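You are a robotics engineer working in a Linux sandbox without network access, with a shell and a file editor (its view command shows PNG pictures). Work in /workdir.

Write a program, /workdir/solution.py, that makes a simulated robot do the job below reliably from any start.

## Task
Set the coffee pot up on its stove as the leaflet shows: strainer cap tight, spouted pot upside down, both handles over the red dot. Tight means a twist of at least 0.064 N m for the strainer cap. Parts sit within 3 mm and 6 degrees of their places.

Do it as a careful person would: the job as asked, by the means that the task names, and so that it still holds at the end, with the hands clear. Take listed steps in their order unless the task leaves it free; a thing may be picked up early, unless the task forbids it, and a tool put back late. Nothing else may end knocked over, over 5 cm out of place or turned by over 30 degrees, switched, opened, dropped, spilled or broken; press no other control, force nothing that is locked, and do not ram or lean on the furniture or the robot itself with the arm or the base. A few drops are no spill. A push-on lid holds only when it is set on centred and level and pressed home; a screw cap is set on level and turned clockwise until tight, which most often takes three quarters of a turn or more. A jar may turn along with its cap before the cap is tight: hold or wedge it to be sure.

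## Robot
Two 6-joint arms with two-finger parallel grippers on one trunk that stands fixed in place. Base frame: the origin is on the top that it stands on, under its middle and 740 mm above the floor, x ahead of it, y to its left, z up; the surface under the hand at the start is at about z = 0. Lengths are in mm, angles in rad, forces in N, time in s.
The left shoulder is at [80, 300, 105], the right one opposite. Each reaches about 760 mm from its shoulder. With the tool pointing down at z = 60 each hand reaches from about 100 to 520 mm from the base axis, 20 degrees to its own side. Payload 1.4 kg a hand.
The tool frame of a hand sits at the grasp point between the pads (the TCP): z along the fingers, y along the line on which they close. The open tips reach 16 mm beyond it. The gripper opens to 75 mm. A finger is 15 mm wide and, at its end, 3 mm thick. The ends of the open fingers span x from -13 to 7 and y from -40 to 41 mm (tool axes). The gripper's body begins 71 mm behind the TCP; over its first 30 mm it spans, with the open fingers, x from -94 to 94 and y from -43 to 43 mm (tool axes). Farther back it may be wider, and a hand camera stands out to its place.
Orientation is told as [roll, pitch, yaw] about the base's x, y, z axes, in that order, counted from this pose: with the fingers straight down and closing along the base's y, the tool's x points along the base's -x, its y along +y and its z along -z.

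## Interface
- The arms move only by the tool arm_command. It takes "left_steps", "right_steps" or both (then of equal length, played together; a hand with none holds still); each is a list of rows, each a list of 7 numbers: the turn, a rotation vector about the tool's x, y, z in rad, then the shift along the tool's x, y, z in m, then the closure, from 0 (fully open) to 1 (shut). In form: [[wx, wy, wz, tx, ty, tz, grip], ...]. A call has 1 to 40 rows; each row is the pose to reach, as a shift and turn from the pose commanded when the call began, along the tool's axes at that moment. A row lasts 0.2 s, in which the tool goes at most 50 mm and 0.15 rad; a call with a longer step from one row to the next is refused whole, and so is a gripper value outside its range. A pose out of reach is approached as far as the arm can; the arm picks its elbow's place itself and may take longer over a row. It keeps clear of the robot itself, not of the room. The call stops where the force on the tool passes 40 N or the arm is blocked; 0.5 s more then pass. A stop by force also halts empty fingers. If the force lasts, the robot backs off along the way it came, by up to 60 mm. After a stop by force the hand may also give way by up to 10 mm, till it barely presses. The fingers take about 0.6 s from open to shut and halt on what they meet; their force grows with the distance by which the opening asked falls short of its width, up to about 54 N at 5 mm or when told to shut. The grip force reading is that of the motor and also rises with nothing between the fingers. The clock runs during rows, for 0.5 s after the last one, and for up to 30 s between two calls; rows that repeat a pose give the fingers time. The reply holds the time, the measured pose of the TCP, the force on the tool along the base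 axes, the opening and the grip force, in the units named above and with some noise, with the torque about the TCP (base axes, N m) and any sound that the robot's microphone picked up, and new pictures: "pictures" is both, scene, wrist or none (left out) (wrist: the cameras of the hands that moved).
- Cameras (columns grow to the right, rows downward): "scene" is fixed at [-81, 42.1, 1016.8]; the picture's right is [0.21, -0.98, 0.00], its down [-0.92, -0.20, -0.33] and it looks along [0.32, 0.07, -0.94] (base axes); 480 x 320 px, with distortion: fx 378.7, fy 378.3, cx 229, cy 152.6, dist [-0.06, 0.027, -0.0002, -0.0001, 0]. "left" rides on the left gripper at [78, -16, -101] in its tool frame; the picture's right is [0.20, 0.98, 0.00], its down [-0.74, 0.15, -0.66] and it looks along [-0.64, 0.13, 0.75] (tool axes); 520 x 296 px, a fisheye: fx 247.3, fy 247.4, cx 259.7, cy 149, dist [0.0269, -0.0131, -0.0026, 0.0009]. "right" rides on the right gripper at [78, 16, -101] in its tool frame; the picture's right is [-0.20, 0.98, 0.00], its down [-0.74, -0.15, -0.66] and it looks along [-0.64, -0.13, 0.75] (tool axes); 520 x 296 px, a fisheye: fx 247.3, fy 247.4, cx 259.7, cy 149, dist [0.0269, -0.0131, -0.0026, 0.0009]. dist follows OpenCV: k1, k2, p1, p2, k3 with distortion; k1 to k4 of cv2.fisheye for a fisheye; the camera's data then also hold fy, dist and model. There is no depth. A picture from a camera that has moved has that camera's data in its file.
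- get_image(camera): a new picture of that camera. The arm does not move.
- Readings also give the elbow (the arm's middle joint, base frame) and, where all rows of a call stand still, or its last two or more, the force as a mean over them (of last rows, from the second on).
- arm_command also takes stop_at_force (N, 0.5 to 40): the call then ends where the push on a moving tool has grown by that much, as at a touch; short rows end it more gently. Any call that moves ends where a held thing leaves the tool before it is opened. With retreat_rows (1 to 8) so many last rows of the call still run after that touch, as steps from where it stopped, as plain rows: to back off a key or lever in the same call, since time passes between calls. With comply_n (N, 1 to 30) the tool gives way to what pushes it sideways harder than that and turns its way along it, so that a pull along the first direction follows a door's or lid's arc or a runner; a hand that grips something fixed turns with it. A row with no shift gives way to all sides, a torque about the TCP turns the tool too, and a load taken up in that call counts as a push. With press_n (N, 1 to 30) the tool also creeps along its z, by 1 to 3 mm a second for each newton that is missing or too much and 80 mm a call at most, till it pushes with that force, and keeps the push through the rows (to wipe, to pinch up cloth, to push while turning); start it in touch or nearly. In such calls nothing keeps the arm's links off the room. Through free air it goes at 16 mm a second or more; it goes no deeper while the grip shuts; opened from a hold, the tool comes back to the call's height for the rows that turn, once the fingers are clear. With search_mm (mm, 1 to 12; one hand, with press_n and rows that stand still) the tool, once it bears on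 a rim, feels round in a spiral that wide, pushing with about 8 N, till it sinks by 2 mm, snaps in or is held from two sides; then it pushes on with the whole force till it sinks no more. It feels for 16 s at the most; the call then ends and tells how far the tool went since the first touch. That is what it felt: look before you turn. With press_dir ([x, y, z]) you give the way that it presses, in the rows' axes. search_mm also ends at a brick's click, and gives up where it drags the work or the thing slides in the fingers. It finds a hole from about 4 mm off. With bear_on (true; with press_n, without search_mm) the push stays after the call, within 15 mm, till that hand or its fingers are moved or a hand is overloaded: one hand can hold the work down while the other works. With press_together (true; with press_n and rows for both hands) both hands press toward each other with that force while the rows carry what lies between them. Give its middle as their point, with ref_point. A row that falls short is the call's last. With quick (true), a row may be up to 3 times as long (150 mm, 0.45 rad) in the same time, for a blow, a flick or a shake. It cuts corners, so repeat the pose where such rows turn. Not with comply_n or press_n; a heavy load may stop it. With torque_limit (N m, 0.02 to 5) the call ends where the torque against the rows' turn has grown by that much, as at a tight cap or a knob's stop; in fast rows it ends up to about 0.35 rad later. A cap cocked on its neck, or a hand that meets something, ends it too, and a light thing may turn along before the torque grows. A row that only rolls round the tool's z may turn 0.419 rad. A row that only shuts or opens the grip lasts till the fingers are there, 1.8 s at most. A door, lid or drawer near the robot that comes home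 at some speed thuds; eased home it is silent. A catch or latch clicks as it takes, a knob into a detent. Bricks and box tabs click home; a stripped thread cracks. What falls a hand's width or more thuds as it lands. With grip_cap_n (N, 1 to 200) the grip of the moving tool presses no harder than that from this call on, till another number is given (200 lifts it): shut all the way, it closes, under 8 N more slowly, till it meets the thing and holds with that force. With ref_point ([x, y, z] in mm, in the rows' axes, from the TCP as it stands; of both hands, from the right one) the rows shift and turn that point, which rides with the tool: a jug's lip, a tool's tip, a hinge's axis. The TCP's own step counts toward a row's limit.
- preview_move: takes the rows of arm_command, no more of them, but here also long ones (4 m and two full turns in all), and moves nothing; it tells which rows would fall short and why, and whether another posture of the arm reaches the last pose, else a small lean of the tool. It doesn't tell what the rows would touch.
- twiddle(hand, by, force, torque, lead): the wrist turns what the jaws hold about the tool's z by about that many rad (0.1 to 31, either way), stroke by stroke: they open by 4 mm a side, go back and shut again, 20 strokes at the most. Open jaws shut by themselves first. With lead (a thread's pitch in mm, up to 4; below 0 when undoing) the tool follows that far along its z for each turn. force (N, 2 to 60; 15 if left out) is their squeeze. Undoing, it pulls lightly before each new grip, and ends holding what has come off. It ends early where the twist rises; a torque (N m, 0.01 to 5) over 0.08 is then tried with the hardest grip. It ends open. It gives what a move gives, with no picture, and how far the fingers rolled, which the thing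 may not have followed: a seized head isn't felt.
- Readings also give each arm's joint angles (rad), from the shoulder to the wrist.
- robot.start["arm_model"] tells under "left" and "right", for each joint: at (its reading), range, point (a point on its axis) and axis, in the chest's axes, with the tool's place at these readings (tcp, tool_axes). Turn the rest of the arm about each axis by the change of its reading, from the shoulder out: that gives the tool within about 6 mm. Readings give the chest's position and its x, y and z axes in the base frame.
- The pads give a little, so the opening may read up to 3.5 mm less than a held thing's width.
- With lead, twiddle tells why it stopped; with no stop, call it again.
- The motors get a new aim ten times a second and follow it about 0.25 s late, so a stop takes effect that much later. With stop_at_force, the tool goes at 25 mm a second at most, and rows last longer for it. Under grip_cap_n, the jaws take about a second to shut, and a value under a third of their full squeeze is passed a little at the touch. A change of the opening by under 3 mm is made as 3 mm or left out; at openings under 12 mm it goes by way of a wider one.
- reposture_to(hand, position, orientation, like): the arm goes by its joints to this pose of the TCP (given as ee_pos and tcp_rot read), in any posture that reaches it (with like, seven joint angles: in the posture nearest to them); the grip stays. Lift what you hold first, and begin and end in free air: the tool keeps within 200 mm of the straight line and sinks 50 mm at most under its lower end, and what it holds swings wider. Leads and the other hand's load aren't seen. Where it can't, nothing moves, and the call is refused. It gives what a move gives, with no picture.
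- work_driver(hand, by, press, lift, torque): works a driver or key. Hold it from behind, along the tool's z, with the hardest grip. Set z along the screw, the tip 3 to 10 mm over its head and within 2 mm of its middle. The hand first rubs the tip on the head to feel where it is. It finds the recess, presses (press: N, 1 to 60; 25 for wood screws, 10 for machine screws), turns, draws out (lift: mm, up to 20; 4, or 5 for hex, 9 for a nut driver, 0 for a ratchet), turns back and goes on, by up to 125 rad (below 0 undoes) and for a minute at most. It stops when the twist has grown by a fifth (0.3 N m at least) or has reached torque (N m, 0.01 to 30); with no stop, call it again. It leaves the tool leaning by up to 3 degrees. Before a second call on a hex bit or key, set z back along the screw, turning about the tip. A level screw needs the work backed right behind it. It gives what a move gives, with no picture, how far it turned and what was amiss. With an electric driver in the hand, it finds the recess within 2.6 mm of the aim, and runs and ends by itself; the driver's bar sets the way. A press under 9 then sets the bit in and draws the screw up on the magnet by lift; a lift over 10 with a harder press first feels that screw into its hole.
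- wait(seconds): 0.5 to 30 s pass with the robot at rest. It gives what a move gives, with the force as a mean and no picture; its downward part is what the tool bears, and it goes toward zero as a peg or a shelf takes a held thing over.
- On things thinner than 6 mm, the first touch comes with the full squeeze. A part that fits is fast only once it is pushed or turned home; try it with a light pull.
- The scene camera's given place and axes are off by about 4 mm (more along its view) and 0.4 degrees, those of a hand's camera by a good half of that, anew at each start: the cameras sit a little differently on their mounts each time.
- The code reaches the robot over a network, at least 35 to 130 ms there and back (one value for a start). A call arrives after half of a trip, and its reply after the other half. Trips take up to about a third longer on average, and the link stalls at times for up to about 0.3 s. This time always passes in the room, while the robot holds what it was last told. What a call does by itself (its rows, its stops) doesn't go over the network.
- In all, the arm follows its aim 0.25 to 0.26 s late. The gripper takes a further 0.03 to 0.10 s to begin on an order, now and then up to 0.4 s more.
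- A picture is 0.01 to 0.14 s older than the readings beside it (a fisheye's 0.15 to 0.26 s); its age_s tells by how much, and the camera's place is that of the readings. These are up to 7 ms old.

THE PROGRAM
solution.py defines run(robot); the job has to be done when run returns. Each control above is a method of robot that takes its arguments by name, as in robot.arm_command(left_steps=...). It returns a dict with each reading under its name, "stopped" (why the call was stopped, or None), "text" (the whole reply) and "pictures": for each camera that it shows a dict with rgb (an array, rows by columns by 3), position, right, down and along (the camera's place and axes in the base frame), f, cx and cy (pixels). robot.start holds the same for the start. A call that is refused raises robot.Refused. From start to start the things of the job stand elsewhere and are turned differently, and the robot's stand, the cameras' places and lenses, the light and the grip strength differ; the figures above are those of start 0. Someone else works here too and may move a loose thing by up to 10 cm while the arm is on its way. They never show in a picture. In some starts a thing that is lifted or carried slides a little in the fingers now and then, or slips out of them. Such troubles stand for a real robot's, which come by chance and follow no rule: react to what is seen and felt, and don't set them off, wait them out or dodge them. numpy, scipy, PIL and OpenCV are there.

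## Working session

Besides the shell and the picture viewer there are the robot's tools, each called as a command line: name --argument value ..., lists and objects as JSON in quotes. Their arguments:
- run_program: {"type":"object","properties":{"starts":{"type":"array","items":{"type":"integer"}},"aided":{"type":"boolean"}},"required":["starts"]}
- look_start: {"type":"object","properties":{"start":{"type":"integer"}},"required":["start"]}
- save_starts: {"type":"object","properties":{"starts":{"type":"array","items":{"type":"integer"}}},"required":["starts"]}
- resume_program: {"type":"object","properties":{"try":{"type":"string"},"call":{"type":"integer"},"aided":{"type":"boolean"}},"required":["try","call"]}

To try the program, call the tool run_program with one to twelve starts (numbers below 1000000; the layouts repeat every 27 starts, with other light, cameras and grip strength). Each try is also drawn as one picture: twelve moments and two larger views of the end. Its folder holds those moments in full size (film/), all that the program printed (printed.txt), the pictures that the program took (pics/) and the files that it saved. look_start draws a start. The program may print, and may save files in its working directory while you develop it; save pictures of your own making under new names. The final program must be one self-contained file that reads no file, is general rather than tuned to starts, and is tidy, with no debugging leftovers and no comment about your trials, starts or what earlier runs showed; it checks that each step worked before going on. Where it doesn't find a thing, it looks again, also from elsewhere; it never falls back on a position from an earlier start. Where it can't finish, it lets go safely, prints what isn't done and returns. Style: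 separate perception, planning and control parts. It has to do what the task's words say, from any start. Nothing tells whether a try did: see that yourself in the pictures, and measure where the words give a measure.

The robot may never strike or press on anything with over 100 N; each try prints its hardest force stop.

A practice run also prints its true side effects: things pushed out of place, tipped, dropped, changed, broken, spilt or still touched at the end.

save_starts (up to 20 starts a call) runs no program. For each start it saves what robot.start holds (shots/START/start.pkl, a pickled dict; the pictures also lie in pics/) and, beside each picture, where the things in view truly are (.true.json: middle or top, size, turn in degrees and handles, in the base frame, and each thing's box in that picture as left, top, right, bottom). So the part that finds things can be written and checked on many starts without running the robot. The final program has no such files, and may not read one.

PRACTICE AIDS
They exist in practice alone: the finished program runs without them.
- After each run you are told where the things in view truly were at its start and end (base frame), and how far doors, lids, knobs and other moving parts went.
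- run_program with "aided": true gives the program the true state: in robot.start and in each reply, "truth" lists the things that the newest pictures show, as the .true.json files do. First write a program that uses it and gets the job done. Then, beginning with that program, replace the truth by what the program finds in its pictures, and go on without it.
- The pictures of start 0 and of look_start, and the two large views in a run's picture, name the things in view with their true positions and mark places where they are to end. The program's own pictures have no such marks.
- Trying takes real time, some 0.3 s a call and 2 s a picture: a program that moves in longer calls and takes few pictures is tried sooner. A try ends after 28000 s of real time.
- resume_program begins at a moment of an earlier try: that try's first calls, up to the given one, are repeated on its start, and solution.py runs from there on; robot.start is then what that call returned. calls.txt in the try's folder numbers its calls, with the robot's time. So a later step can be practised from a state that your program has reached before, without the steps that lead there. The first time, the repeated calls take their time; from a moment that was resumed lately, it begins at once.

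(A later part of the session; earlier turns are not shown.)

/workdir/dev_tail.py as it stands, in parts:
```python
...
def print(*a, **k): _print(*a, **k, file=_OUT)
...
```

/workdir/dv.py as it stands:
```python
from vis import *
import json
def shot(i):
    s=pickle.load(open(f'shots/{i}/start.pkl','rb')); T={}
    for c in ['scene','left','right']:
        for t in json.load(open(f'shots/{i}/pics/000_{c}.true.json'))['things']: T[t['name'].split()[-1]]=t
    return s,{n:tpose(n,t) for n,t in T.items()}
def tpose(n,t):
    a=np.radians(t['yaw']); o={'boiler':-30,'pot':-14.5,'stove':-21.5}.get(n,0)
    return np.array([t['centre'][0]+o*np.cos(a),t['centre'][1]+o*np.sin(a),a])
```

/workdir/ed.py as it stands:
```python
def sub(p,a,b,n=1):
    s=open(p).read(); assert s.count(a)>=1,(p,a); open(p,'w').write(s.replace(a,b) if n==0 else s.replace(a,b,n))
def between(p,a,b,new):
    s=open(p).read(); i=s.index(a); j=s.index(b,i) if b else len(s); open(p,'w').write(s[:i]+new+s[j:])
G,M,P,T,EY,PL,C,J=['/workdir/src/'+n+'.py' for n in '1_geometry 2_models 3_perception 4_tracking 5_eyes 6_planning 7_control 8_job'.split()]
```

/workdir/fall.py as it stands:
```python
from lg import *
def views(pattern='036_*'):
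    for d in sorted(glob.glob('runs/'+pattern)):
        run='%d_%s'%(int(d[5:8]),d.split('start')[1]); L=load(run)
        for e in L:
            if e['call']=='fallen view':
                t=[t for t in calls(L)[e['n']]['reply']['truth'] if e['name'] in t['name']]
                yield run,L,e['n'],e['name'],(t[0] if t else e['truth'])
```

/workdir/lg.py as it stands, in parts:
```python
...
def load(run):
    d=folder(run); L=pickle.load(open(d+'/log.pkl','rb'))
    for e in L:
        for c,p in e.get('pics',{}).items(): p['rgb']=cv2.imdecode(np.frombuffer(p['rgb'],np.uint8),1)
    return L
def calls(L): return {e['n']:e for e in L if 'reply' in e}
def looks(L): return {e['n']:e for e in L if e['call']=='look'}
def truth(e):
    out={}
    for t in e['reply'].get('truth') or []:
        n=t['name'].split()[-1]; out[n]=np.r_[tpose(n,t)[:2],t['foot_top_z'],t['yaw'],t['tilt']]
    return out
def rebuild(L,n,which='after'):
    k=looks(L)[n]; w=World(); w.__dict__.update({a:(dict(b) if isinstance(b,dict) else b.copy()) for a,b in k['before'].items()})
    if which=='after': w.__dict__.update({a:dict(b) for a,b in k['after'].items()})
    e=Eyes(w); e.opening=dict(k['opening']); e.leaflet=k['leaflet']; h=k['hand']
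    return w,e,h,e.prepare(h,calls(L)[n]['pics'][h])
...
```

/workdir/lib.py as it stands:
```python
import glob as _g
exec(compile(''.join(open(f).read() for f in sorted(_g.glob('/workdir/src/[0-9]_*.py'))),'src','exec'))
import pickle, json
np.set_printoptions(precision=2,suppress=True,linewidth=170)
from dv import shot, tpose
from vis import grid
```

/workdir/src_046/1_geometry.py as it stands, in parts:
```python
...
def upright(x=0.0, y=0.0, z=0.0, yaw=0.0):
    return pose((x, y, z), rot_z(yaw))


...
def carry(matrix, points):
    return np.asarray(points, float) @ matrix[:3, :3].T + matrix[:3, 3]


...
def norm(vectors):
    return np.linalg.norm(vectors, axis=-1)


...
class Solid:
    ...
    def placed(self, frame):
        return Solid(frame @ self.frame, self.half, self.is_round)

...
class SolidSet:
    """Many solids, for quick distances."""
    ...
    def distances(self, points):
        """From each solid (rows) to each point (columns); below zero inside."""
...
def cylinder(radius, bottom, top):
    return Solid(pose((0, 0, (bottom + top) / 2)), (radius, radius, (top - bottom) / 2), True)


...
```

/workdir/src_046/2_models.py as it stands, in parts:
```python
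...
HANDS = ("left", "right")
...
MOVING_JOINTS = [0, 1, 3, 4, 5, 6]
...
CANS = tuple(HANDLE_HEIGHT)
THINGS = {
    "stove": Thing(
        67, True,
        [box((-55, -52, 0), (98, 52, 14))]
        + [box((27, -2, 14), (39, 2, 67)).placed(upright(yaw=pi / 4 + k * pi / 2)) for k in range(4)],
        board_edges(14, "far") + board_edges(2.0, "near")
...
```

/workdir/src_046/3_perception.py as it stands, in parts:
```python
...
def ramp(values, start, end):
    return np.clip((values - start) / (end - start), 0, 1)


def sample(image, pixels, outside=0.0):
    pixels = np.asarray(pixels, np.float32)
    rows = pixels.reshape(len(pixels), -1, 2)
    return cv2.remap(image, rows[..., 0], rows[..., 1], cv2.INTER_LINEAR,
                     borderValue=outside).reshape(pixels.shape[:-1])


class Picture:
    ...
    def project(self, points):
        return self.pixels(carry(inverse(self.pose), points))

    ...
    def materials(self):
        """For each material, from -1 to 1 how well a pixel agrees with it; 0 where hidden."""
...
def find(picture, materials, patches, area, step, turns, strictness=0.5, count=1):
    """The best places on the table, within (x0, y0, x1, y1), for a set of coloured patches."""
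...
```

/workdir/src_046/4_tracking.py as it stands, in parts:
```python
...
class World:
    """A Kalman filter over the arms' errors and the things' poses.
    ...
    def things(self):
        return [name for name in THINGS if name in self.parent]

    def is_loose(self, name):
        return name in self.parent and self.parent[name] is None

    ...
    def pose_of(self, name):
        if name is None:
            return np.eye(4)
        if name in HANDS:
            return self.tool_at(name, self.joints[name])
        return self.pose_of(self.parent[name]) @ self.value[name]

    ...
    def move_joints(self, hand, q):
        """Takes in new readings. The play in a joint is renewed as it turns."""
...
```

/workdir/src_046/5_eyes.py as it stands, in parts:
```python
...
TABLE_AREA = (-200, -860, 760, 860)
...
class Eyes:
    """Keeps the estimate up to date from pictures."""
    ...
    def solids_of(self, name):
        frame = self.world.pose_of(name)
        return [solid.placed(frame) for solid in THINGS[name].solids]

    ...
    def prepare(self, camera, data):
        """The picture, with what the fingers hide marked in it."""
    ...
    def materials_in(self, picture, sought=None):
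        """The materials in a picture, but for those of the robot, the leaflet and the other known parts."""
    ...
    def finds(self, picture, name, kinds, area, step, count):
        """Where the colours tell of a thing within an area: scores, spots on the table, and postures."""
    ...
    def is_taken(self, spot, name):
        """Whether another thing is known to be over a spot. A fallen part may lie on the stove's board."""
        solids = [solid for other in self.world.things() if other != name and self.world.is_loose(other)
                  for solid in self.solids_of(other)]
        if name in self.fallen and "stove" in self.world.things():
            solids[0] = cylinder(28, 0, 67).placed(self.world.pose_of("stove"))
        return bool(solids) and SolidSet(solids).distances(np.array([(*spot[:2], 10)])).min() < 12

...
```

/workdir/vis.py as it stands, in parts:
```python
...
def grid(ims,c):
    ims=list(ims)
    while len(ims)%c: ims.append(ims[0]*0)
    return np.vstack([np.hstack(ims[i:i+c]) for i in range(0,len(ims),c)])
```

View /workdir/runs/046_start110/film.png

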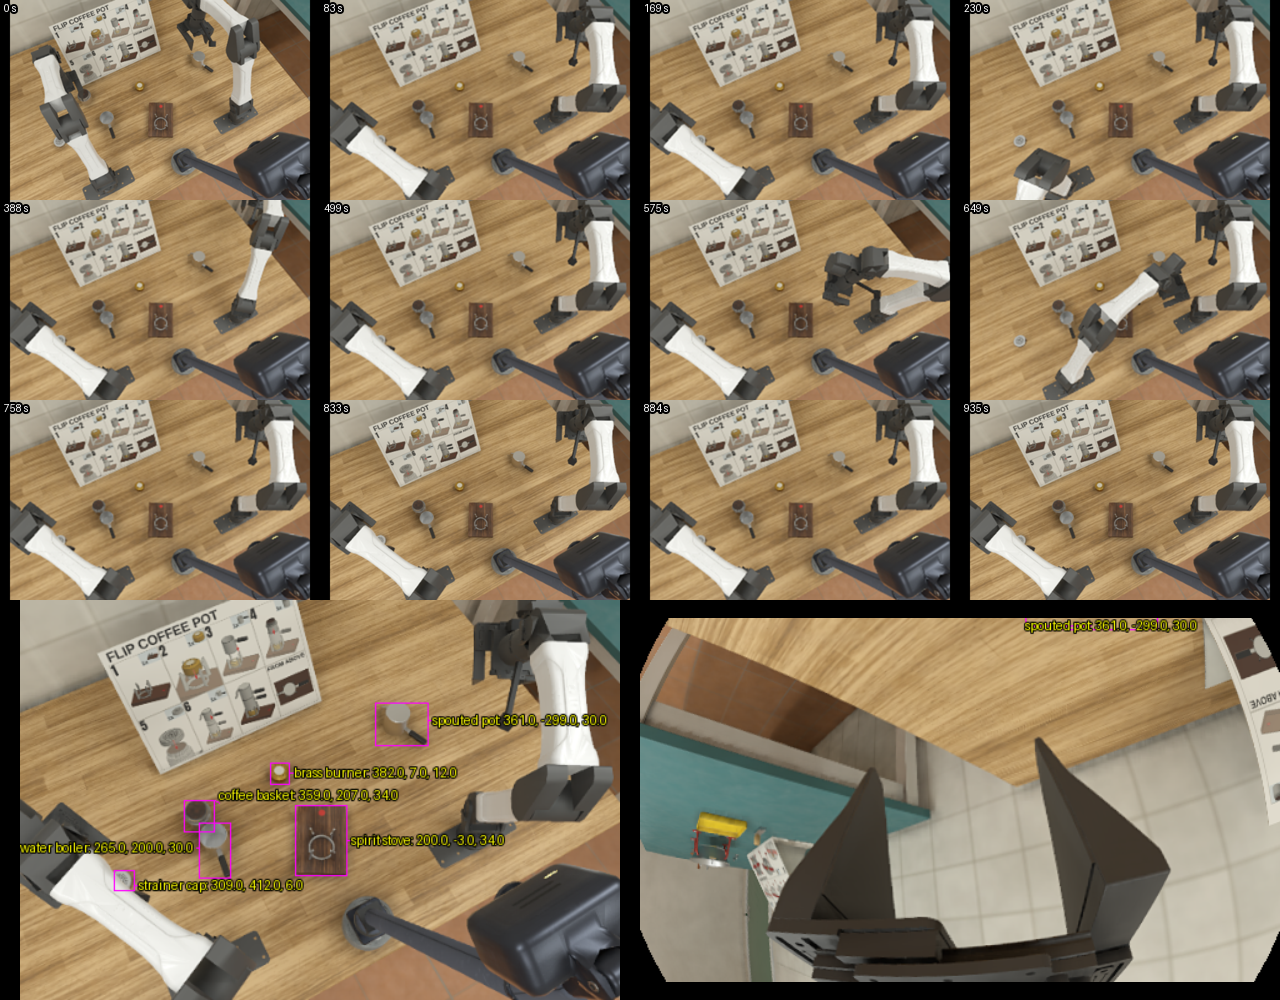

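```bash
cd /workdir && cat src/3_perception.py; cat sc.py | head -40; cat lg.py | head -30
```

```text
# ======================================================================================
# Perception: pictures
# ======================================================================================

def ramp(values, start, end):
    return np.clip((values - start) / (end - start), 0, 1)


def sample(image, pixels, outside=0.0):
    pixels = np.asarray(pixels, np.float32)
    rows = pixels.reshape(len(pixels), -1, 2)
    return cv2.remap(image, rows[..., 0], rows[..., 1], cv2.INTER_LINEAR,
                     borderValue=outside).reshape(pixels.shape[:-1])


class Picture:
    """A picture with its lens, balanced on the colour of the table."""

    def __init__(self, data, usual_wood=None):
        axes = np.array([data["right"], data["down"], data["along"]], float).T
        self.pose = pose(data["position"], Rotation.from_matrix(axes).as_matrix())
        self.focal = np.array([data["f"], data.get("fy", data["f"])])
        self.centre = np.array([data["cx"], data["cy"]])
        self.distortion = np.array(data.get("dist", np.zeros(5)), float)
        self.is_fisheye = data.get("model") == "fisheye"
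        rgb = np.asarray(data["rgb"], np.float32) + 4
        self.wood = self.table_colour(rgb, usual_wood)
        self.balanced = rgb / self.wood
        red, green, blue = np.moveaxis(self.balanced * np.float32([165, 135, 95]), -1, 0)
        self.channels = [(red + 2 * green + blue) / 4, red - blue, red - green, blue.copy()]
        self.usable = np.ones(rgb.shape[:2], np.float32)
        if self.is_fisheye:
            rows, columns = np.indices(rgb.shape[:2])
            self.usable[np.hypot(columns - self.centre[0], rows - self.centre[1]) > 250] = 0

    @staticmethod
    def table_colour(rgb, usual):
        red, green, blue = np.moveaxis(rgb, -1, 0)
        tint, hue = (red - blue) / (red + blue), (green - blue) / np.maximum(red - blue, 1)
        wood = (tint > 0.13) & (tint < 0.45) & (hue > 0.48) & (hue < 0.9) & (green > 70)
        if wood.mean() < 0.05:
            return np.float32([169, 139, 99]) if usual is None else usual
        return np.median(rgb[wood], axis=0)

    def pixels(self, points):
        """Where points, given in the camera's frame, show; far outside where they cannot."""
        x, y, z = np.moveaxis(points, -1, 0)
        k = self.distortion
        if self.is_fisheye:
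            radius = np.hypot(x, y) + 1e-9
            angle = np.arctan2(radius, z)
            square = angle ** 2
            scale = angle * (1 + square * (k[0] + square * (k[1] + square * (k[2] + square * k[3])))) / radius
            flat, is_seen = np.stack([x * scale, y * scale], -1), angle < 1.4
        else:
            x, y = x / np.maximum(z, 1), y / np.maximum(z, 1)
            square = x * x + y * y
            scale = 1 + square * (k[0] + square * (k[1] + square * k[4]))
            flat = np.stack([x * scale + 2 * k[2] * x * y + k[3] * (square + 2 * x * x),
                             y * scale + 2 * k[3] * x * y + k[2] * (square + 2 * y * y)], -1)
            is_seen = square < 2.2
        return np.where(is_seen[..., None], flat * self.focal + self.centre, -999.0)

    def project(self, points):
        return self.pixels(carry(inverse(self.pose), points))

    def mask_hull(self, points, grow=0):
        """Marks the hull of points, given in the camera's frame, as of no use."""
        pixels = self.pixels(points)
        pixels = pixels[pixels[:, 0] > -900]
        if len(pixels) > 2:
            hull = cv2.convexHull(np.round(pixels).astype(np.int32))
            cv2.fillConvexPoly(self.usable, hull, 0)
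            if grow:
                cv2.polylines(self.usable, [hull], True, 0, 2 * grow)

    def mask_balls(self, balls):
        for *centre, radius in balls:
            centre = carry(inverse(self.pose), centre)
            if centre[2] > 1.5 * radius:
                self.mask_hull(centre + ring(radius, 0, 10))

    def mask_solids(self, solids):
        for solid in solids:
            self.mask_hull(carry(inverse(self.pose), solid.outline()))

    def mask_fingers(self, tool_in_camera, opening):
        for side, k in itertools.product((-1, 1), range(len(FINGER_PROFILE) - 1)):
            corners = [(x, side * (opening / 2 + y), z) for z, back, front, thick in FINGER_PROFILE[k:k + 2]
                       for x in (back, front) for y in (0, thick)]
            self.mask_hull(carry(tool_in_camera, corners), grow=4)
        self.mask_hull(carry(tool_in_camera, lattice((-98, 10), range(-70, 71, 20), (-66, -90))))

    def materials(self):
        """For each material, from -1 to 1 how well a pixel agrees with it; 0 where hidden."""
        red, green, blue = np.moveaxis(np.log(cv2.GaussianBlur(self.balanced, (0, 0), 0.5)), -1, 0)
        light, cold = green, blue - red
        reddish = red - green + 0.35 * cold
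        metal = ramp(cold, 0.2, 0.4)
        brown = ramp(reddish, 0.02, 0.06) * ramp(light, -0.1, -0.35) * ramp(cold, 0.48, 0.36)
        black = ramp(light, -0.35, -0.75)
        brass = ramp(cold, -0.05, -0.28) * ramp(reddish, 0.1, 0.03)
        chances = {
            "metal": metal, "thin metal": ramp(cold, 0.04, 0.2), "bright metal": metal * ramp(light, -0.55, -0.25),
            "brown": brown, "black": black, "dark grey": np.maximum(black, metal * ramp(light, -0.1, -0.4)) * (1 - brown),
            "brass": brass, "red": ramp(reddish, 0.12, 0.24),
            "wood": ramp(cold, 0.32, 0.14) * (1 - black) * ramp(reddish, 0.09, 0.05) * (1 - 0.5 * brass)}
        return {name: ((2 * chance - 1) * self.usable).astype(np.float32)
                for name, chance in chances.items()}


# ======================================================================================
# Perception: finding things by their colours
# ======================================================================================

Find = namedtuple("Find", "score x y yaw")


def find(picture, materials, patches, area, step, turns, strictness=0.5, count=1):
    """The best places on the table, within (x0, y0, x1, y1), for a set of coloured patches."""
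    margin = int(max(norm(points[:, :2]).max() for _, points in patches) / step) + 2
    xs, ys = np.arange(area[0], area[2], step), np.arange(area[1], area[3], step)
    grid = np.stack(np.meshgrid(area[0] + step * np.arange(-margin, len(xs) + margin),
                                area[1] + step * np.arange(-margin, len(ys) + margin), [0.0],
                                indexing="ij"), -1)[:, :, 0]
    layers = {(material, z): sample(materials[material], picture.project(grid + (0, 0, z)))
              for material, points in patches for z in set(points[:, 2])}
    best, best_yaw = np.full((len(xs), len(ys)), -1.0), np.zeros((len(xs), len(ys)))
    for yaw in np.arange(turns) * 2 * pi / turns:
        agreements = []
        for material, points in patches:
            cells = np.round(carry(upright(yaw=yaw), points) / step).astype(int) + margin
            agreements.append(sum(layers[material, z][i:i + len(xs), j:j + len(ys)]
                                  for (i, j, _), z in zip(cells, points[:, 2])) / len(points))
        score = (1 - strictness) * np.mean(agreements, 0) + strictness * np.min(agreements, 0)
        best_yaw[score > best] = yaw
        best = np.maximum(best, score)
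    best = cv2.GaussianBlur(best, (0, 0), 0.7)
    finds = []
    for _ in range(count):
        i, j = np.unravel_index(best.argmax(), best.shape)
        finds.append(Find(float(best[i, j]), xs[i], ys[j], best_yaw[i, j]))
        best[np.hypot(*np.meshgrid(xs - xs[i], ys - ys[j], indexing="ij")) < 45] = -1
    return finds


# sheet of scene pictures: sc.py RUN_START:n ...
from lg import *
ims=[]
for a in sys.argv[1:]:
    r,n=a.split(':'); L=load(r); c=[e for e in L if 'pics' in e and 'scene' in e['pics'] and e['n']>=int(n)][0]
    im=cv2.resize(c['pics']['scene']['rgb'][...,::-1],None,fx=1.6,fy=1.6,interpolation=cv2.INTER_CUBIC).copy(); cv2.putText(im,'%s #%d'%(r,c['n']),(10,20),0,.6,(255,0,255),2); ims.append(im)
cv2.imwrite('v/a.png',grid(ims,2))
from lib import *
import glob,sys
def folder(run):
    a=str(run).split('_'); return glob.glob('/workdir/runs/%03d_start%s'%(int(a[0]),a[1] if len(a)>1 else '*'))[0]
def load(run):
    d=folder(run); L=pickle.load(open(d+'/log.pkl','rb'))
    for e in L:
        for c,p in e.get('pics',{}).items(): p['rgb']=cv2.imdecode(np.frombuffer(p['rgb'],np.uint8),1)
    return L
def calls(L): return {e['n']:e for e in L if 'reply' in e}
def looks(L): return {e['n']:e for e in L if e['call']=='look'}
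def truth(e):
    out={}
    for t in e['reply'].get('truth') or []:
        n=t['name'].split()[-1]; out[n]=np.r_[tpose(n,t)[:2],t['foot_top_z'],t['yaw'],t['tilt']]
    return out
def rebuild(L,n,which='after'):
    k=looks(L)[n]; w=World(); w.__dict__.update({a:(dict(b) if isinstance(b,dict) else b.copy()) for a,b in k['before'].items()})
    if which=='after': w.__dict__.update({a:dict(b) for a,b in k['after'].items()})
    e=Eyes(w); e.opening=dict(k['opening']); e.leaflet=k['leaflet']; h=k['hand']
    return w,e,h,e.prepare(h,calls(L)[n]['pics'][h])
def draw(L,n,scale=1,over=True):
    c=calls(L)[n]; im=cv2.resize(list(c['pics'].values())[0]['rgb'][...,::-1],None,fx=scale,fy=scale,interpolation=cv2.INTER_CUBIC).copy()
    if n in looks(L) and over:
        w,e,h,p=rebuild(L,n)
        for name in w.things():
            g=w.relative(name,(h,'camera'))[0]; o=e.outline_of(name,p,g)
            for u in p.pixels(carry(g,o.points)): cv2.circle(im,tuple(int(x) for x in ((u+.5)*scale-.5)*8),8 if scale>1 else 5,(0,255,0),-1,cv2.LINE_AA,3)
    cv2.putText(im,str(n),(40,20),0,.6,(255,0,255),2); return im
def state(run,n):
```

```bash
cd /workdir && cat > t_scan.py <<'EOF'
from lg import *
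run,name,nstate=sys.argv[1],sys.argv[2],int(sys.argv[3]); a,b=map(int,sys.argv[4:6])
L=load(run); C=calls(L); K=looks(L)
for n,c in C.items():
    if not a<=n<=b or 'pics' not in c: continue
    cam=list(c['pics'])[0]; T=truth(c)
    if name not in T: continue
    if cam=='scene':
        w,e,h,p=rebuild(L,nstate)
        for hh in HANDS: w.move_joints(hh,np.array(c['reply'].get(hh+'_joint angles') or C[n-1]['reply'][hh+'_joint angles'])[MOVING_JOINTS])
        p=e.prepare('scene',c['pics']['scene']); area=TABLE_AREA
    elif n in K: w,e,h,p=rebuild(L,n); area=(T[name][0]-200,T[name][1]-200,T[name][0]+200,T[name][1]+200)
    else: continue
    w.parent.pop(name,None)
    F=sorted(e.finds(p,name,CANS if name in CANS else [name],area,4,5),key=lambda f:-f[0])
    M=e.materials_in(p,name); P=upright(*T[name][:2],0,radians(T[name][4]))
    print(n,cam,'at truth',[round(float(sample(M[m],p.project(carry(P,pts))).mean()),2) for m,pts in THINGS[name].patches],[(round(s,2),int(norm(sp[:2,3]-T[name][:2]))) for s,sp,_ in F[:3]])
EOF
python3 t_scan.py 46_110 basket 35 0 90 2>&1 | tail -30;  python3 lg.py 46_110 13,14,24,25,42,51 1 >/dev/null
```

```text
20 right at truth [0.53, -0.22, 0.66] [(0.09, 68), (0.09, 206), (0.09, 167)]
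21 right at truth [0.98, 0.34, 0.5] [(0.09, 196), (0.06, 134), (0.06, 207)]
22 right at truth [0.86, 0.34, 0.62] [(0.09, 243), (0.08, 75), (0.06, 104)]
24 left at truth [0.8, 0.23, 0.47] [(0.22, 208), (0.06, 122)]
25 left at truth [0.8, 0.62, 0.54] [(0.08, 148), (0.06, 68), (0.06, 153)]
27 right at truth [0.0, 0.0, 0.0] [(0.0, 225), (0.0, 207), (0.0, 200)]
28 right at truth [0.0, -0.09, 0.03] [(0.05, 214), (0.05, 160), (0.05, 184)]
29 scene at truth [0.82, 0.74, 0.6] [(0.09, 515), (0.08, 681), (0.08, 205)]
32 scene at truth [0.75, 0.75, 0.74] [(0.09, 787)]
34 left at truth [0.82, 0.38, 0.71] [(0.08, 132), (0.05, 234), (0.05, 89)]
35 left at truth [0.0, 0.0, 0.0] [(0.04, 118), (0.04, 136), (0.04, 195)]
36 scene at truth [0.69, 0.73, 0.55] [(0.15, 716), (0.11, 117)]
37 left at truth [0.81, 0.45, 0.74] [(0.09, 175), (0.08, 125), (0.05, 118)]
39 right at truth [0.0, 0.0, 0.0] [(0.0, 225), (0.0, 207), (0.0, 200)]
41 left at truth [0.68, 0.4, 0.3] [(0.09, 138), (0.07, 80), (0.05, 109)]
42 left at truth [0.9, 0.43, 0.69] [(0.07, 172), (0.07, 147), (0.06, 101)]
44 right at truth [0.89, 0.15, 0.5] [(0.38, 8), (0.06, 105), (0.06, 132)]
45 right at truth [0.0, 0.0, 0.25] [(0.07, 149), (0.07, 110), (0.05, 170)]
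46 right at truth [0.91, 0.12, 0.39] [(0.06, 114), (0.05, 155), (0.05, 207)]
48 right at truth [0.0, 0.0, 0.0] [(0.0, 225), (0.0, 207), (0.0, 200)]
49 right at truth [0.0, 0.0, 0.0] [(0.0, 225), (0.0, 207), (0.0, 200)]
51 left at truth [0.82, 0.72, 0.8] [(0.08, 189), (0.06, 89)]
53 right at truth [0.0, 0.0, 0.0] [(0.06, 196), (0.06, 164), (0.05, 170)]
55 left at truth [0.0, 0.0, 0.0] [(0.06, 97), (0.05, 132), (0.04, 144)]
57 scene at truth [0.85, 0.6, 0.58] [(0.15, 716), (0.08, 735), (0.08, 515)]
Traceback (most recent call last):
  File "/workdir/t_scan.py", line 10, in <module>
    for hh in HANDS: w.move_joints(hh,np.array(c['reply'].get(hh+'_joint angles') or C[n-1]['reply'][hh+'_joint angles'])[MOVING_JOINTS])
                                                                                     ~~~~~~~~~~~~~~~^^^^^^^^^^^^^^^^^^^^
KeyError: 'left_joint angles'
```

View /workdir/v/a.png

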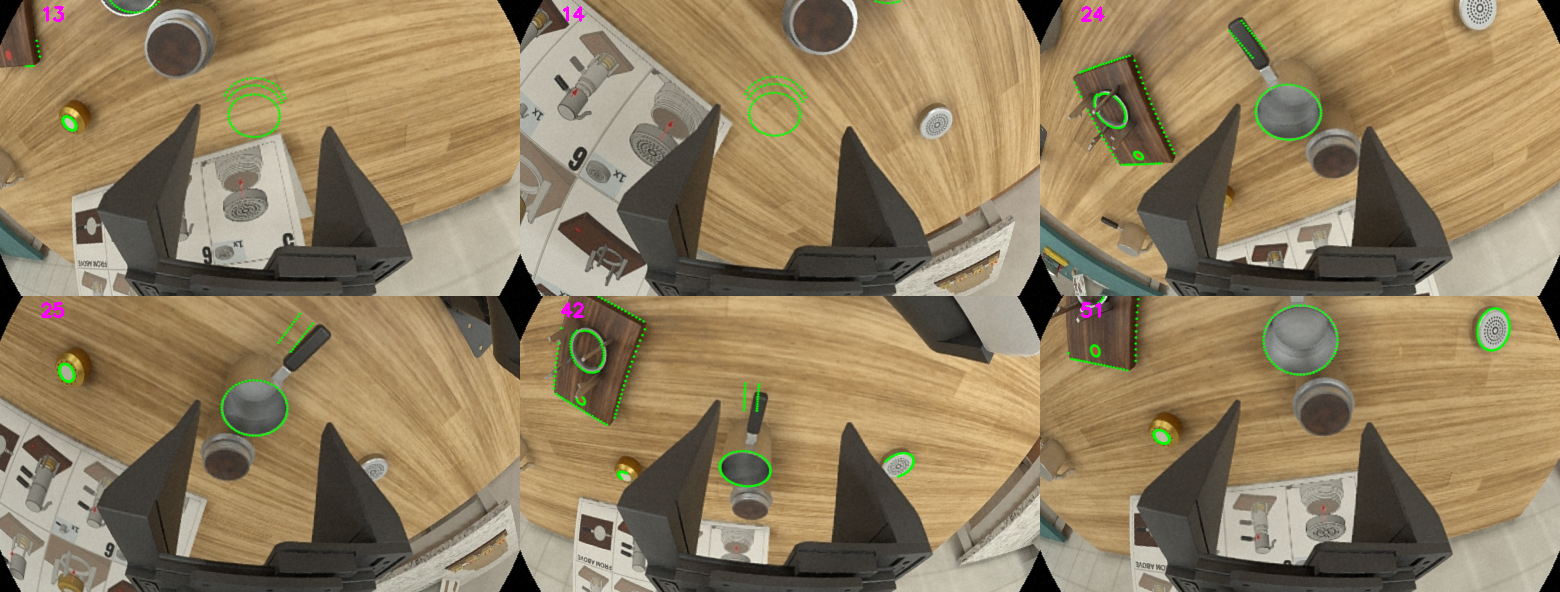

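```bash
cd /workdir && python3 - <<'EOF'
from ed import *
between(EY,'''    def is_taken(self, spot, name):''','''    def spread_after_find''','''    def is_taken(self, spot, name):
        """Whether another thing's body is known to be over a spot. A fallen part may lie on the stove's board."""
        bodies = {other: self.solids_of(other)[0] for other in self.world.things()
                  if other != name and self.world.is_loose(other)}
        if name in self.fallen and "stove" in bodies:
            bodies["stove"] = cylinder(28, 0, 67).placed(self.world.pose_of("stove"))
        return bool(bodies) and SolidSet(list(bodies.values())).distances(np.array([(*spot[:2], 10)])).min() < 12

''')
EOF
sed -n '/def is_taken/,/def spread_after_find/p' src/5_eyes.py; ./build.sh dev; python3 t_scan.py 46_110 basket 35 20 37 2>&1 | tail -12; ./pl.sh 46_116 1 84 150 | head -50
```

```text
    def is_taken(self, spot, name):
        """Whether another thing's body is known to be over a spot. A fallen part may lie on the stove's board."""
        bodies = {other: self.solids_of(other)[0] for other in self.world.things()
                  if other != name and self.world.is_loose(other)}
        if name in self.fallen and "stove" in bodies:
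            bodies["stove"] = cylinder(28, 0, 67).placed(self.world.pose_of("stove"))
        return bool(bodies) and SolidSet(list(bodies.values())).distances(np.array([(*spot[:2], 10)])).min() < 12

    def spread_after_find(self, name, camera, guess, posture, doubt):
2904 solution.py
21 right at truth [0.98, 0.34, 0.5] [(0.53, 4), (0.09, 196), (0.06, 134)]
22 right at truth [0.86, 0.34, 0.62] [(0.46, 4), (0.09, 243), (0.08, 75)]
24 left at truth [0.8, 0.23, 0.47] [(0.51, 5), (0.22, 208), (0.06, 122)]
25 left at truth [0.8, 0.62, 0.54] [(0.53, 4), (0.08, 148), (0.06, 68)]
27 right at truth [0.0, 0.0, 0.0] [(0.0, 225), (0.0, 207), (0.0, 200)]
28 right at truth [0.0, -0.09, 0.03] [(0.05, 214), (0.05, 160), (0.05, 184)]
29 scene at truth [0.82, 0.74, 0.6] [(0.56, 1), (0.09, 515), (0.08, 681)]
32 scene at truth [0.75, 0.75, 0.74] [(0.66, 1), (0.09, 787)]
34 left at truth [0.82, 0.38, 0.71] [(0.56, 4), (0.08, 132), (0.05, 234)]
35 left at truth [0.0, 0.0, 0.0] [(0.04, 118), (0.04, 136), (0.04, 195)]
36 scene at truth [0.69, 0.73, 0.55] [(0.53, 1), (0.15, 716), (0.11, 117)]
37 left at truth [0.81, 0.45, 0.74] [(0.63, 4), (0.09, 175), (0.08, 125)]
#6 sightings r stove | sto 0.90/126/2 sto 0.30/90/6 sto 0.27/88/10 
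#7 sightings r stove | sto 0.33/142/33 sto 0.94/141/2 sto 0.29/97/0 sto 0.28/126/5 
#8 sightings r stove | sto 0.87/137/1 
#10 calibrate l stove | sto 0.97/105/1 sto 0.33/108/2 sto 0.31/83/2 
#11 calibrate l stove | sto 0.88/126/1 
#12 calibrate l stove | sto 0.99/116/2 
#13 sightings l burner | bur 1.00/48/0 
#14 sightings l burner | bur 1.00/48/2 sto 0.87/109/2 
#15 sightings l boiler | boi 0.81/84/5 bur 1.00/48/1 
#16 sightings l boiler | boi 0.74/88/2 
#17 sightings l cap | cap 0.97/64/0 sto 1.00/18/0 
#18 sightings l cap | cap 0.95/64/1 sto 1.00/52/0 bur 1.00/48/0 boi 0.73/88/1 
#20 calibrate r stove | sto 0.87/134/0 cap 0.91/64/1 
#21 calibrate r stove | sto 0.98/121/1 cap 0.72/64/0 
#22 calibrate r stove | sto 0.88/137/0 
#23 sightings r basket | bas 0.89/85/0 bas 0.25/90/3 sto 0.94/80/0 
#24 sightings r basket | bas 0.98/88/1 sto 1.00/79/2 cap 0.81/47/1 
#32 scan_spot r | sto 0.84/32/0 
#33 scan_spot r | sto 0.75/20/6 bur 0.58/26/2 boi 0.70/88/11 
#34 scan_spot r | 
#36 scan_spot l | 
#37 scan_spot l | sto 0.98/99/0 bur 1.00/48/0 boi 0.74/76/0 cap 0.95/41/1 
#39 scan_spot r | 
#41 scan_spot r | bur 1.00/48/5 boi 0.47/47/4 boi 0.47/47/4 cap 0.65/23/1 
#42 scan_spot r | sto 0.73/26/4 bur 0.96/25/2 boi 0.70/88/0 
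#43 scan_spot r | 
#44 scan_spot r | 
#45 scan_spot r | 
#47 scan_spot l | bas 0.97/31/0 
#47 TROUBLE ('could not find the pot',) complete<work<run<run<run<<module>
Setback: could not find the pot
#56 scan_spot r | 
#57 scan_spot r | 
#59 scan_spot l | 
#61 scan_spot r | 
#63 scan_spot l | bas 0.60/14/0 cap 0.80/64/2 
#65 scan_spot r | sto 0.92/143/1 bas 0.89/88/0 
#67 scan_spot r | bur 1.00/48/0 boi 0.76/88/4 cap 1.00/24/0 
#69 scan_spot l | 
#71 scan_spot r | 
#73 scan_spot l | sto 0.86/14/0 bas 0.94/82/1 
#75 scan_spot r | 
#76 scan_spot r | 
#76 TROUBLE ('could not find the pot',) complete<work<run<run<run<<module>
Setback: could not find the pot
#84 sightings r pot | pot 0.79/87/10 
```

```bash
cd /workdir && sed -i "s/for hh in HANDS: w.move_joints(hh,np.array(c\['reply'\].get(hh+'_joint angles') or C\[n-1\]\['reply'\]\[hh+'_joint angles'\])\[MOVING_JOINTS\])/for hh in HANDS: w.move_joints(hh,np.array(next(C[m]['reply'][hh+'_joint angles'] for m in range(n,0,-1) if hh+'_joint angles' in C[m]['reply']))[MOVING_JOINTS])/" t_scan.py; python3 t_scan.py 46_116 pot 24 0 84 2>&1 | grep -v "\[0.0, 0.0, 0.0" | tail -30; python3 sc.py 46_116:26 46_116:29; cp v/a.png v/b.png; python3 lg.py 46_116 15,16,33,42,84,85 1 >/dev/null
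```

```text
5 scene at truth [0.0, 0.8, 0.73, 0.69] [(0.24, 337), (0.19, 345), (0.14, 514)]
6 right at truth [0.0, 0.29, 0.56, 0.53] [(0.18, 121), (0.15, 160), (0.14, 127)]
7 right at truth [0.0, 0.0, -0.62, 0.03] [(0.17, 50), (0.16, 66), (0.15, 125)]
11 left at truth [0.0, 0.24, 0.49, 0.2] [(0.25, 57), (0.14, 50), (0.11, 100)]
13 left at truth [0.0, 0.38, 0.11, 0.36] [(0.16, 69), (0.15, 192), (0.14, 55)]
14 left at truth [0.0, 0.31, 0.06, 0.35] [(0.33, 214), (0.26, 221), (0.22, 156)]
15 left at truth [0.0, 0.51, 0.0, 0.2] [(0.16, 100), (0.16, 96), (0.14, 197)]
16 left at truth [0.0, 0.85, 0.75, 0.17] [(0.34, 219), (0.31, 212), (0.28, 263)]
18 left at truth [0.0, 0.77, 0.7, -0.18] [(0.34, 118), (0.31, 124), (0.23, 123)]
24 right at truth [0.0, -0.19, -0.13, 0.82] [(0.15, 65), (0.14, 255), (0.12, 189)]
25 scene at truth [0.0, 0.8, 0.75, 0.62] [(0.32, 337), (0.29, 345), (0.14, 498)]
29 scene at truth [0.0, 0.82, 0.3, 0.72] [(0.3, 337), (0.27, 345), (0.2, 669)]
30 scene at truth [0.0, 0.82, 0.28, 0.73] [(0.34, 337), (0.31, 345), (0.2, 669)]
32 right at truth [0.0, 0.84, 0.69, 0.32] [(0.24, 48), (0.14, 229), (0.14, 218)]
33 right at truth [0.0, 0.85, 0.58, 0.57] [(0.25, 44), (0.16, 209), (0.13, 208)]
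37 left at truth [0.0, 0.56, 0.0, 0.68] [(0.17, 201), (0.13, 69), (0.13, 62)]
41 right at truth [0.0, 0.38, -0.23, 0.93] [(0.15, 183), (0.14, 179), (0.12, 153)]
42 right at truth [0.0, 0.85, 0.68, 0.53] [(0.25, 44), (0.15, 207), (0.14, 209)]
49 scene at truth [0.0, 0.81, 0.85, 0.55] [(0.26, 337), (0.23, 345), (0.14, 514)]
50 scene at truth [0.0, 0.81, 0.74, 0.62] [(0.25, 337), (0.21, 345), (0.14, 514)]
53 scene at truth [0.0, 0.82, 0.25, 0.75] [(0.31, 337), (0.29, 345), (0.19, 675)]
54 scene at truth [0.0, 0.82, 0.25, 0.75] [(0.3, 337), (0.29, 345), (0.19, 675)]
65 right at truth [0.0, 0.15, 0.06, 0.51] [(0.13, 143), (0.13, 232), (0.13, 64)]
67 right at truth [0.0, 0.78, -0.01, 0.81] [(0.16, 207), (0.15, 204), (0.13, 55)]
78 scene at truth [0.0, 0.81, 0.8, 0.67] [(0.21, 337), (0.18, 345), (0.14, 514)]
79 scene at truth [0.0, 0.8, 0.84, 0.6] [(0.22, 337), (0.19, 345), (0.14, 514)]
82 scene at truth [0.0, 0.82, 0.17, 0.78] [(0.34, 337), (0.32, 345), (0.19, 678)]
```

View /workdir/v/b.png

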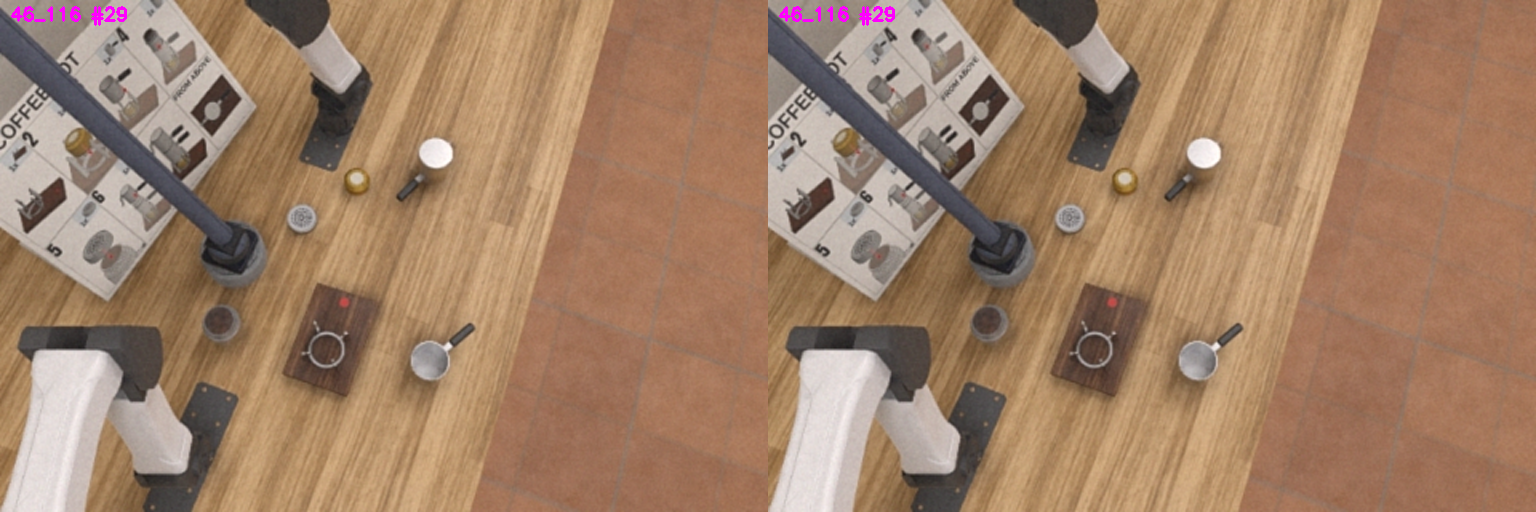

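```bash
cd /workdir && cat > t_x.py <<'EOF'
from lg import *
L=load('46_116'); C=calls(L)
ims=[]
for n in (5,25,29):
    w,e,h,p=rebuild(L,24); T=truth(C[n])['boiler']
    p=e.prepare('scene',C[n]['pics']['scene']); M=p.materials()
    P=upright(*T[:2],0,radians(T[4]))
    for dx,dy in ((0,0),(2,0),(0,2),(-2,0),(0,-2),(4,0),(0,4),(-4,0),(0,-4)):
        print(n,dx,dy,[round(float(sample(M[m],p.project(carry(upright(dx,dy)@P,pts))).mean()),2) for m,pts in THINGS['boiler'].patches])
    u=p.project(carry(P,[(30,0,44)]))[0].astype(int); s=np.s_[u[1]-30:u[1]+30,u[0]-30:u[0]+30]
    ims+=[cv2.resize(x,None,fx=5,fy=5,interpolation=0) for x in [C[n]['pics']['scene']['rgb'][s][...,::-1]]+[cv2.cvtColor(np.uint8(127.5*(M[m][s]+1)),cv2.COLOR_GRAY2BGR) for m in ('metal','black','dark grey','wood')]]
    print(p.wood)
cv2.imwrite('v/a.png',grid(ims,5))
EOF
python3 t_x.py | awk 'NR<11'
```

```text
5 0 0 [1.0, 0.99, -0.67, 1.0]
5 2 0 [1.0, 1.0, -0.21, 1.0]
5 0 2 [1.0, 0.98, -0.71, 1.0]
5 -2 0 [1.0, 0.96, -0.72, 1.0]
5 0 -2 [1.0, 0.99, -0.49, 1.0]
5 4 0 [1.0, 0.98, 0.23, 1.0]
5 0 4 [1.0, 0.95, -0.58, 1.0]
5 -4 0 [1.0, 0.96, -0.3, 1.0]
5 0 -4 [1.0, 0.99, -0.08, 1.0]
[178. 141. 102.]
```

View /workdir/v/a.png

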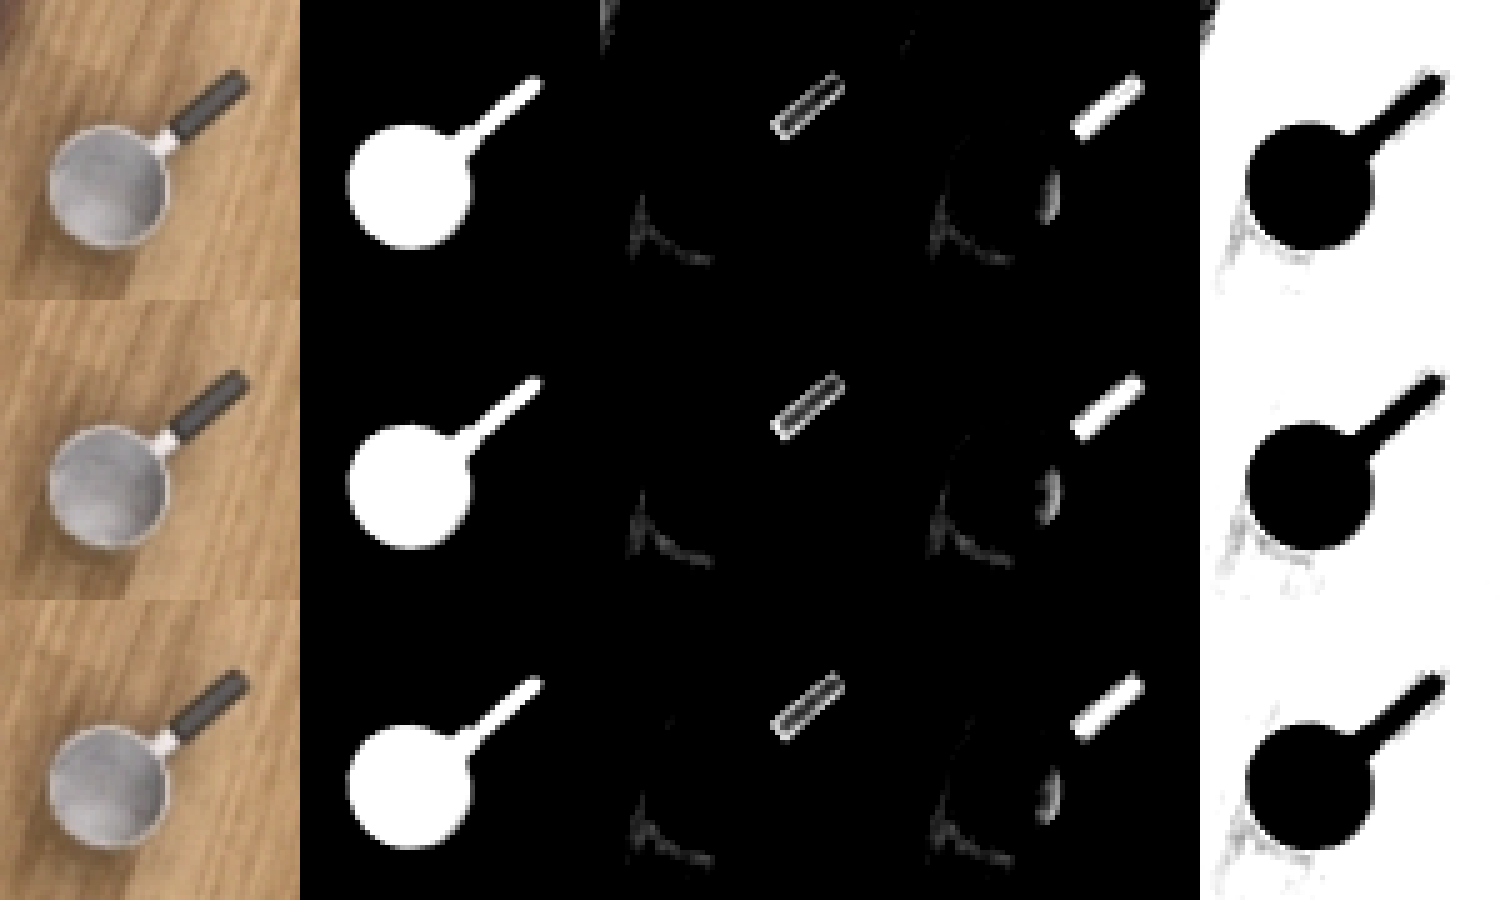

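```bash
cd /workdir && cat lib.py | head -30; cat > t_can.py <<'EOF'
from lg import *
import itertools
R={m:[] for m in ('black','dark grey')}
dirs=sorted(glob.glob('runs/04[0-9]_start*'))[int(sys.argv[1])::2]
for d in dirs:
    run=d[6:8]+'_'+d.split('start')[1]
    try: L=pickle.load(open(d+'/log.pkl','rb'))
    except Exception: continue
    C=calls(L); ns=[n for n,c in C.items() if 'scene' in c.get('pics',{}) and n<12]
    if not ns or not looks(L): continue
    n=ns[0]; c=C[n]; T=truth(c)
    if not T: continue
    data=c['pics']['scene']; data['rgb']=cv2.imdecode(np.frombuffer(data['rgb'],np.uint8),1)
    w=World(); e=Eyes(w); e.leaflet=list(looks(L).values())[0]['leaflet']
    for hh in HANDS: w.move_joints(hh,np.array(next(C[m]['reply'][hh+'_joint angles'] for m in range(n,0,-1) if hh+'_joint angles' in C[m]['reply']))[MOVING_JOINTS])
    p=e.prepare('scene',data); M=e.materials_in(p,'pot')
    for m in R:
        F=[]
        for kind in CANS:
            F+=find(p,M,[(m if a=='black' else a,b) for a,b in THINGS[kind].patches],TABLE_AREA,4,45,count=5)
        good=[max([f.score for f in F if norm(T[k][:2]-(f.x,f.y))<25],default=0) for k in CANS if k in T]
        bad=max([f.score for f in F if all(norm(T[k][:2]-(f.x,f.y))>=25 for k in CANS if k in T)],default=0)
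        R[m].append((run,good,bad))
pickle.dump(R,open('v/can%s.pkl'%sys.argv[1],'wb'))
EOF
export OMP_NUM_THREADS=1; (python3 t_can.py 0 & python3 t_can.py 1; wait); python3 - <<'EOF'
import pickle,numpy as np
for m in ('black','dark grey'):
    R=sum((pickle.load(open('/workdir/v/can%d.pkl'%i,'rb'))[m] for i in (0,1)),[])
    g=sorted((round(x,2),r) for r,G,b in R for x in G); b=sorted((round(b,2),r) for r,G,b in R)
    print(m,len(g),'median',g[len(g)//2][0],'low',g[:14],'\n false',b[-6:])
EOF
```

```text
import glob as _g
exec(compile(''.join(open(f).read() for f in sorted(_g.glob('/workdir/src/[0-9]_*.py'))),'src','exec'))
import pickle, json
np.set_printoptions(precision=2,suppress=True,linewidth=170)
from dv import shot, tpose
from vis import grid
black 132 median 0.81 low [(0, '41_30'), (0, '42_76'), (0, '44_81'), (0, '46_107'), (0, '46_108'), (0.2, '45_94'), (0.2, '45_96'), (0.21, '45_99'), (0.24, '45_100'), (0.24, '46_116'), (0.26, '41_40'), (0.26, '41_40'), (0.26, '44_90'), (0.29, '45_95')] 
 false [(0.49, '44_86'), (0.5, '46_106'), (0.52, '44_88'), (0.53, '41_46'), (0.53, '45_102'), (0.58, '42_74')]
dark grey 132 median 0.8 low [(0, '41_30'), (0, '41_46'), (0, '44_81'), (0, '46_107'), (0, '46_108'), (0.19, '45_96'), (0.2, '45_94'), (0.24, '42_76'), (0.26, '45_99'), (0.27, '41_40'), (0.28, '44_90'), (0.28, '45_95'), (0.29, '45_100'), (0.3, '41_40')] 
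 false [(0.51, '42_78'), (0.51, '44_88'), (0.51, '46_114'), (0.52, '41_46'), (0.53, '45_102'), (0.58, '42_74')]
```

```bash
cd /workdir && head -25 t_fall.py; grep -n '"black"' src/*.py
```

```text
from fall import *
import time
ims=[]
for run,L,n,name,t in views(sys.argv[1] if len(sys.argv)>1 else '036_*'):
    w,e,h,p=rebuild(L,n); e.fallen={name}; c=np.array(t['centre'])
    w.put(name,None,upright(c[0]+20,c[1]-20),on_table(40,1))
    res=[]; f0=Eyes.fit
    def spy(s,nm,pic,g,sp):
        f=f0(s,nm,pic,g,sp)
        if f: P=pic.pose@f.pose; res.append((f.support*f.met,len(f.slopes),P,sp))
        return f
    Eyes.fit=spy; t0=time.time(); ok=e.seek(h,p,name); Eyes.fit=f0
    P=w.pose_of(name); off={'boiler':30,'pot':14.5}.get(name,0)
    got=carry(P,(off,0,THINGS[name].height/2))
    same=[r[0] for r in res if r[2][:3,2]@P[:3,2]>0.9]; other=[r[0] for r in res if r[2][:3,2]@P[:3,2]<0.5]
    print(run,n,name,'true tilt',t['tilt'],ok,'err',(got-c).round(0),'tilt %.0f'%np.degrees(tilt_of(P)),'axis %.0f'%np.degrees(atan2(P[1,2],P[0,2])),'best %.2f other %.2f'%(max(same,default=0),max(other,default=0)),'fits',len(res),'%.1fs'%(time.time()-t0))
    im=cv2.resize(calls(L)[n]['pics'][h]['rgb'][...,::-1],None,fx=2,fy=2,interpolation=cv2.INTER_CUBIC).copy()
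    p.pose=w.pose_of((h,'camera')); g=w.relative(name,(h,'camera'))[0]; o=e.outline_of(name,p,g)
    for u in p.pixels(carry(g,o.points)): cv2.circle(im,tuple(int(x) for x in ((u+.5)*2-.5)*8),8,(0,255,0) if ok else (0,0,255),-1,cv2.LINE_AA,3)
    u=(p.project(c[None])[0]*2).astype(int); x0,y0=np.clip(u[0]-130,0,780),np.clip(u[1]-110,0,372)
    im=im[y0:y0+220,x0:x0+260].copy(); cv2.putText(im,f'{run} {n}',(5,15),0,.5,(255,0,255),1); ims.append(im)
cv2.imwrite('v/a.png',grid(ims,7))
src/2_models.py:198:         ("black", lattice((52, 62, 72, 82), [0], [handle_z])),
src/2_models.py:258:        [("metal", lattice((-10, 0, 10), [0], (16, 30, 44))), ("black", lattice((52, 62, 72, 82), [0], [z])),
src/3_perception.py:105:            "brown": brown, "black": black, "dark grey": np.maximum(black, metal * ramp(light, -0.1, -0.4)) * (1 - brown),
```

```bash
cd /workdir && export OMP_NUM_THREADS=1; python3 t_fall.py 2>&1 | grep -E "boiler|pot" | cut -c1-130 > v/f_old.txt; python3 - <<'EOF'
from ed import *
sub(M,'("black", lattice','("dark grey", lattice',0)
sub(P,'''"brown": brown, "black": black, "dark grey": np.maximum(black, metal * ramp(light, -0.1, -0.4)) * (1 - brown),''','''"brown": brown, "dark grey": np.maximum(black, metal * ramp(light, -0.1, -0.4)) * (1 - brown),''')
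EOF
python3 t_fall.py 2>&1 | grep -E "boiler|pot" | cut -c1-130 > v/f_new.txt; wc -l v/f_old.txt; grep -c True v/f_old.txt v/f_new.txt; diff <(cut -d' ' -f1-14 v/f_old.txt) <(cut -d' ' -f1-14 v/f_new.txt) | head -20; python3 t_scan.py 46_116 boiler 24 5 45 | grep -v "\[0.0, 0.0, 0.0" | head; python3 t_scan.py 46_116 pot 24 5 30 | grep scene
```

```text
15 v/f_old.txt
v/f_old.txt:15
v/f_new.txt:15
14c14
< 36_7 57 boiler true tilt 90 True err [ 4.  5. -1.] tilt
---
> 36_7 57 boiler true tilt 90 True err [ 5.  5. -1.] tilt
5 scene at truth [1.0, 0.99, 0.94, 1.0] [(0.88, 340), (0.87, 3), (0.85, 2)]
6 right at truth [0.0, 0.34, 0.51, 0.6] [(0.23, 37), (0.22, 8), (0.15, 207)]
7 right at truth [1.0, 0.99, -0.58, 0.98] [(0.36, 5), (0.3, 8), (0.13, 93)]
8 right at truth [0.55, 0.36, 0.0, 0.0] [(0.36, 5), (0.17, 4), (0.16, 50)]
10 left at truth [0.66, 0.25, 0.27, 0.2] [(0.41, 8), (0.25, 4), (0.14, 103)]
11 left at truth [0.59, 0.32, 0.1, -0.03] [(0.41, 11), (0.13, 119), (0.13, 136)]
12 left at truth [0.4, 0.53, 0.0, 0.0] [(0.19, 8), (0.18, 8), (0.13, 187)]
13 left at truth [0.0, 0.0, -0.04, -0.46] [(0.14, 65), (0.13, 173), (0.13, 153)]
14 left at truth [0.14, 0.37, 0.0, 0.0] [(0.17, 46), (0.16, 23), (0.15, 200)]
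17 left at truth [0.98, 0.42, 0.65, 0.2] [(0.42, 8), (0.17, 0), (0.11, 143)]
5 scene at truth [0.0, 0.8, 1.0, 0.69] [(0.87, 338), (0.85, 342), (0.14, 514)]
25 scene at truth [0.0, 0.8, 1.0, 0.62] [(0.88, 338), (0.85, 341), (0.15, 755)]
29 scene at truth [0.0, 0.82, 0.96, 0.72] [(0.87, 338), (0.86, 341), (0.26, 661)]
30 scene at truth [0.0, 0.82, 0.95, 0.73] [(0.89, 338), (0.86, 341), (0.27, 664)]
```

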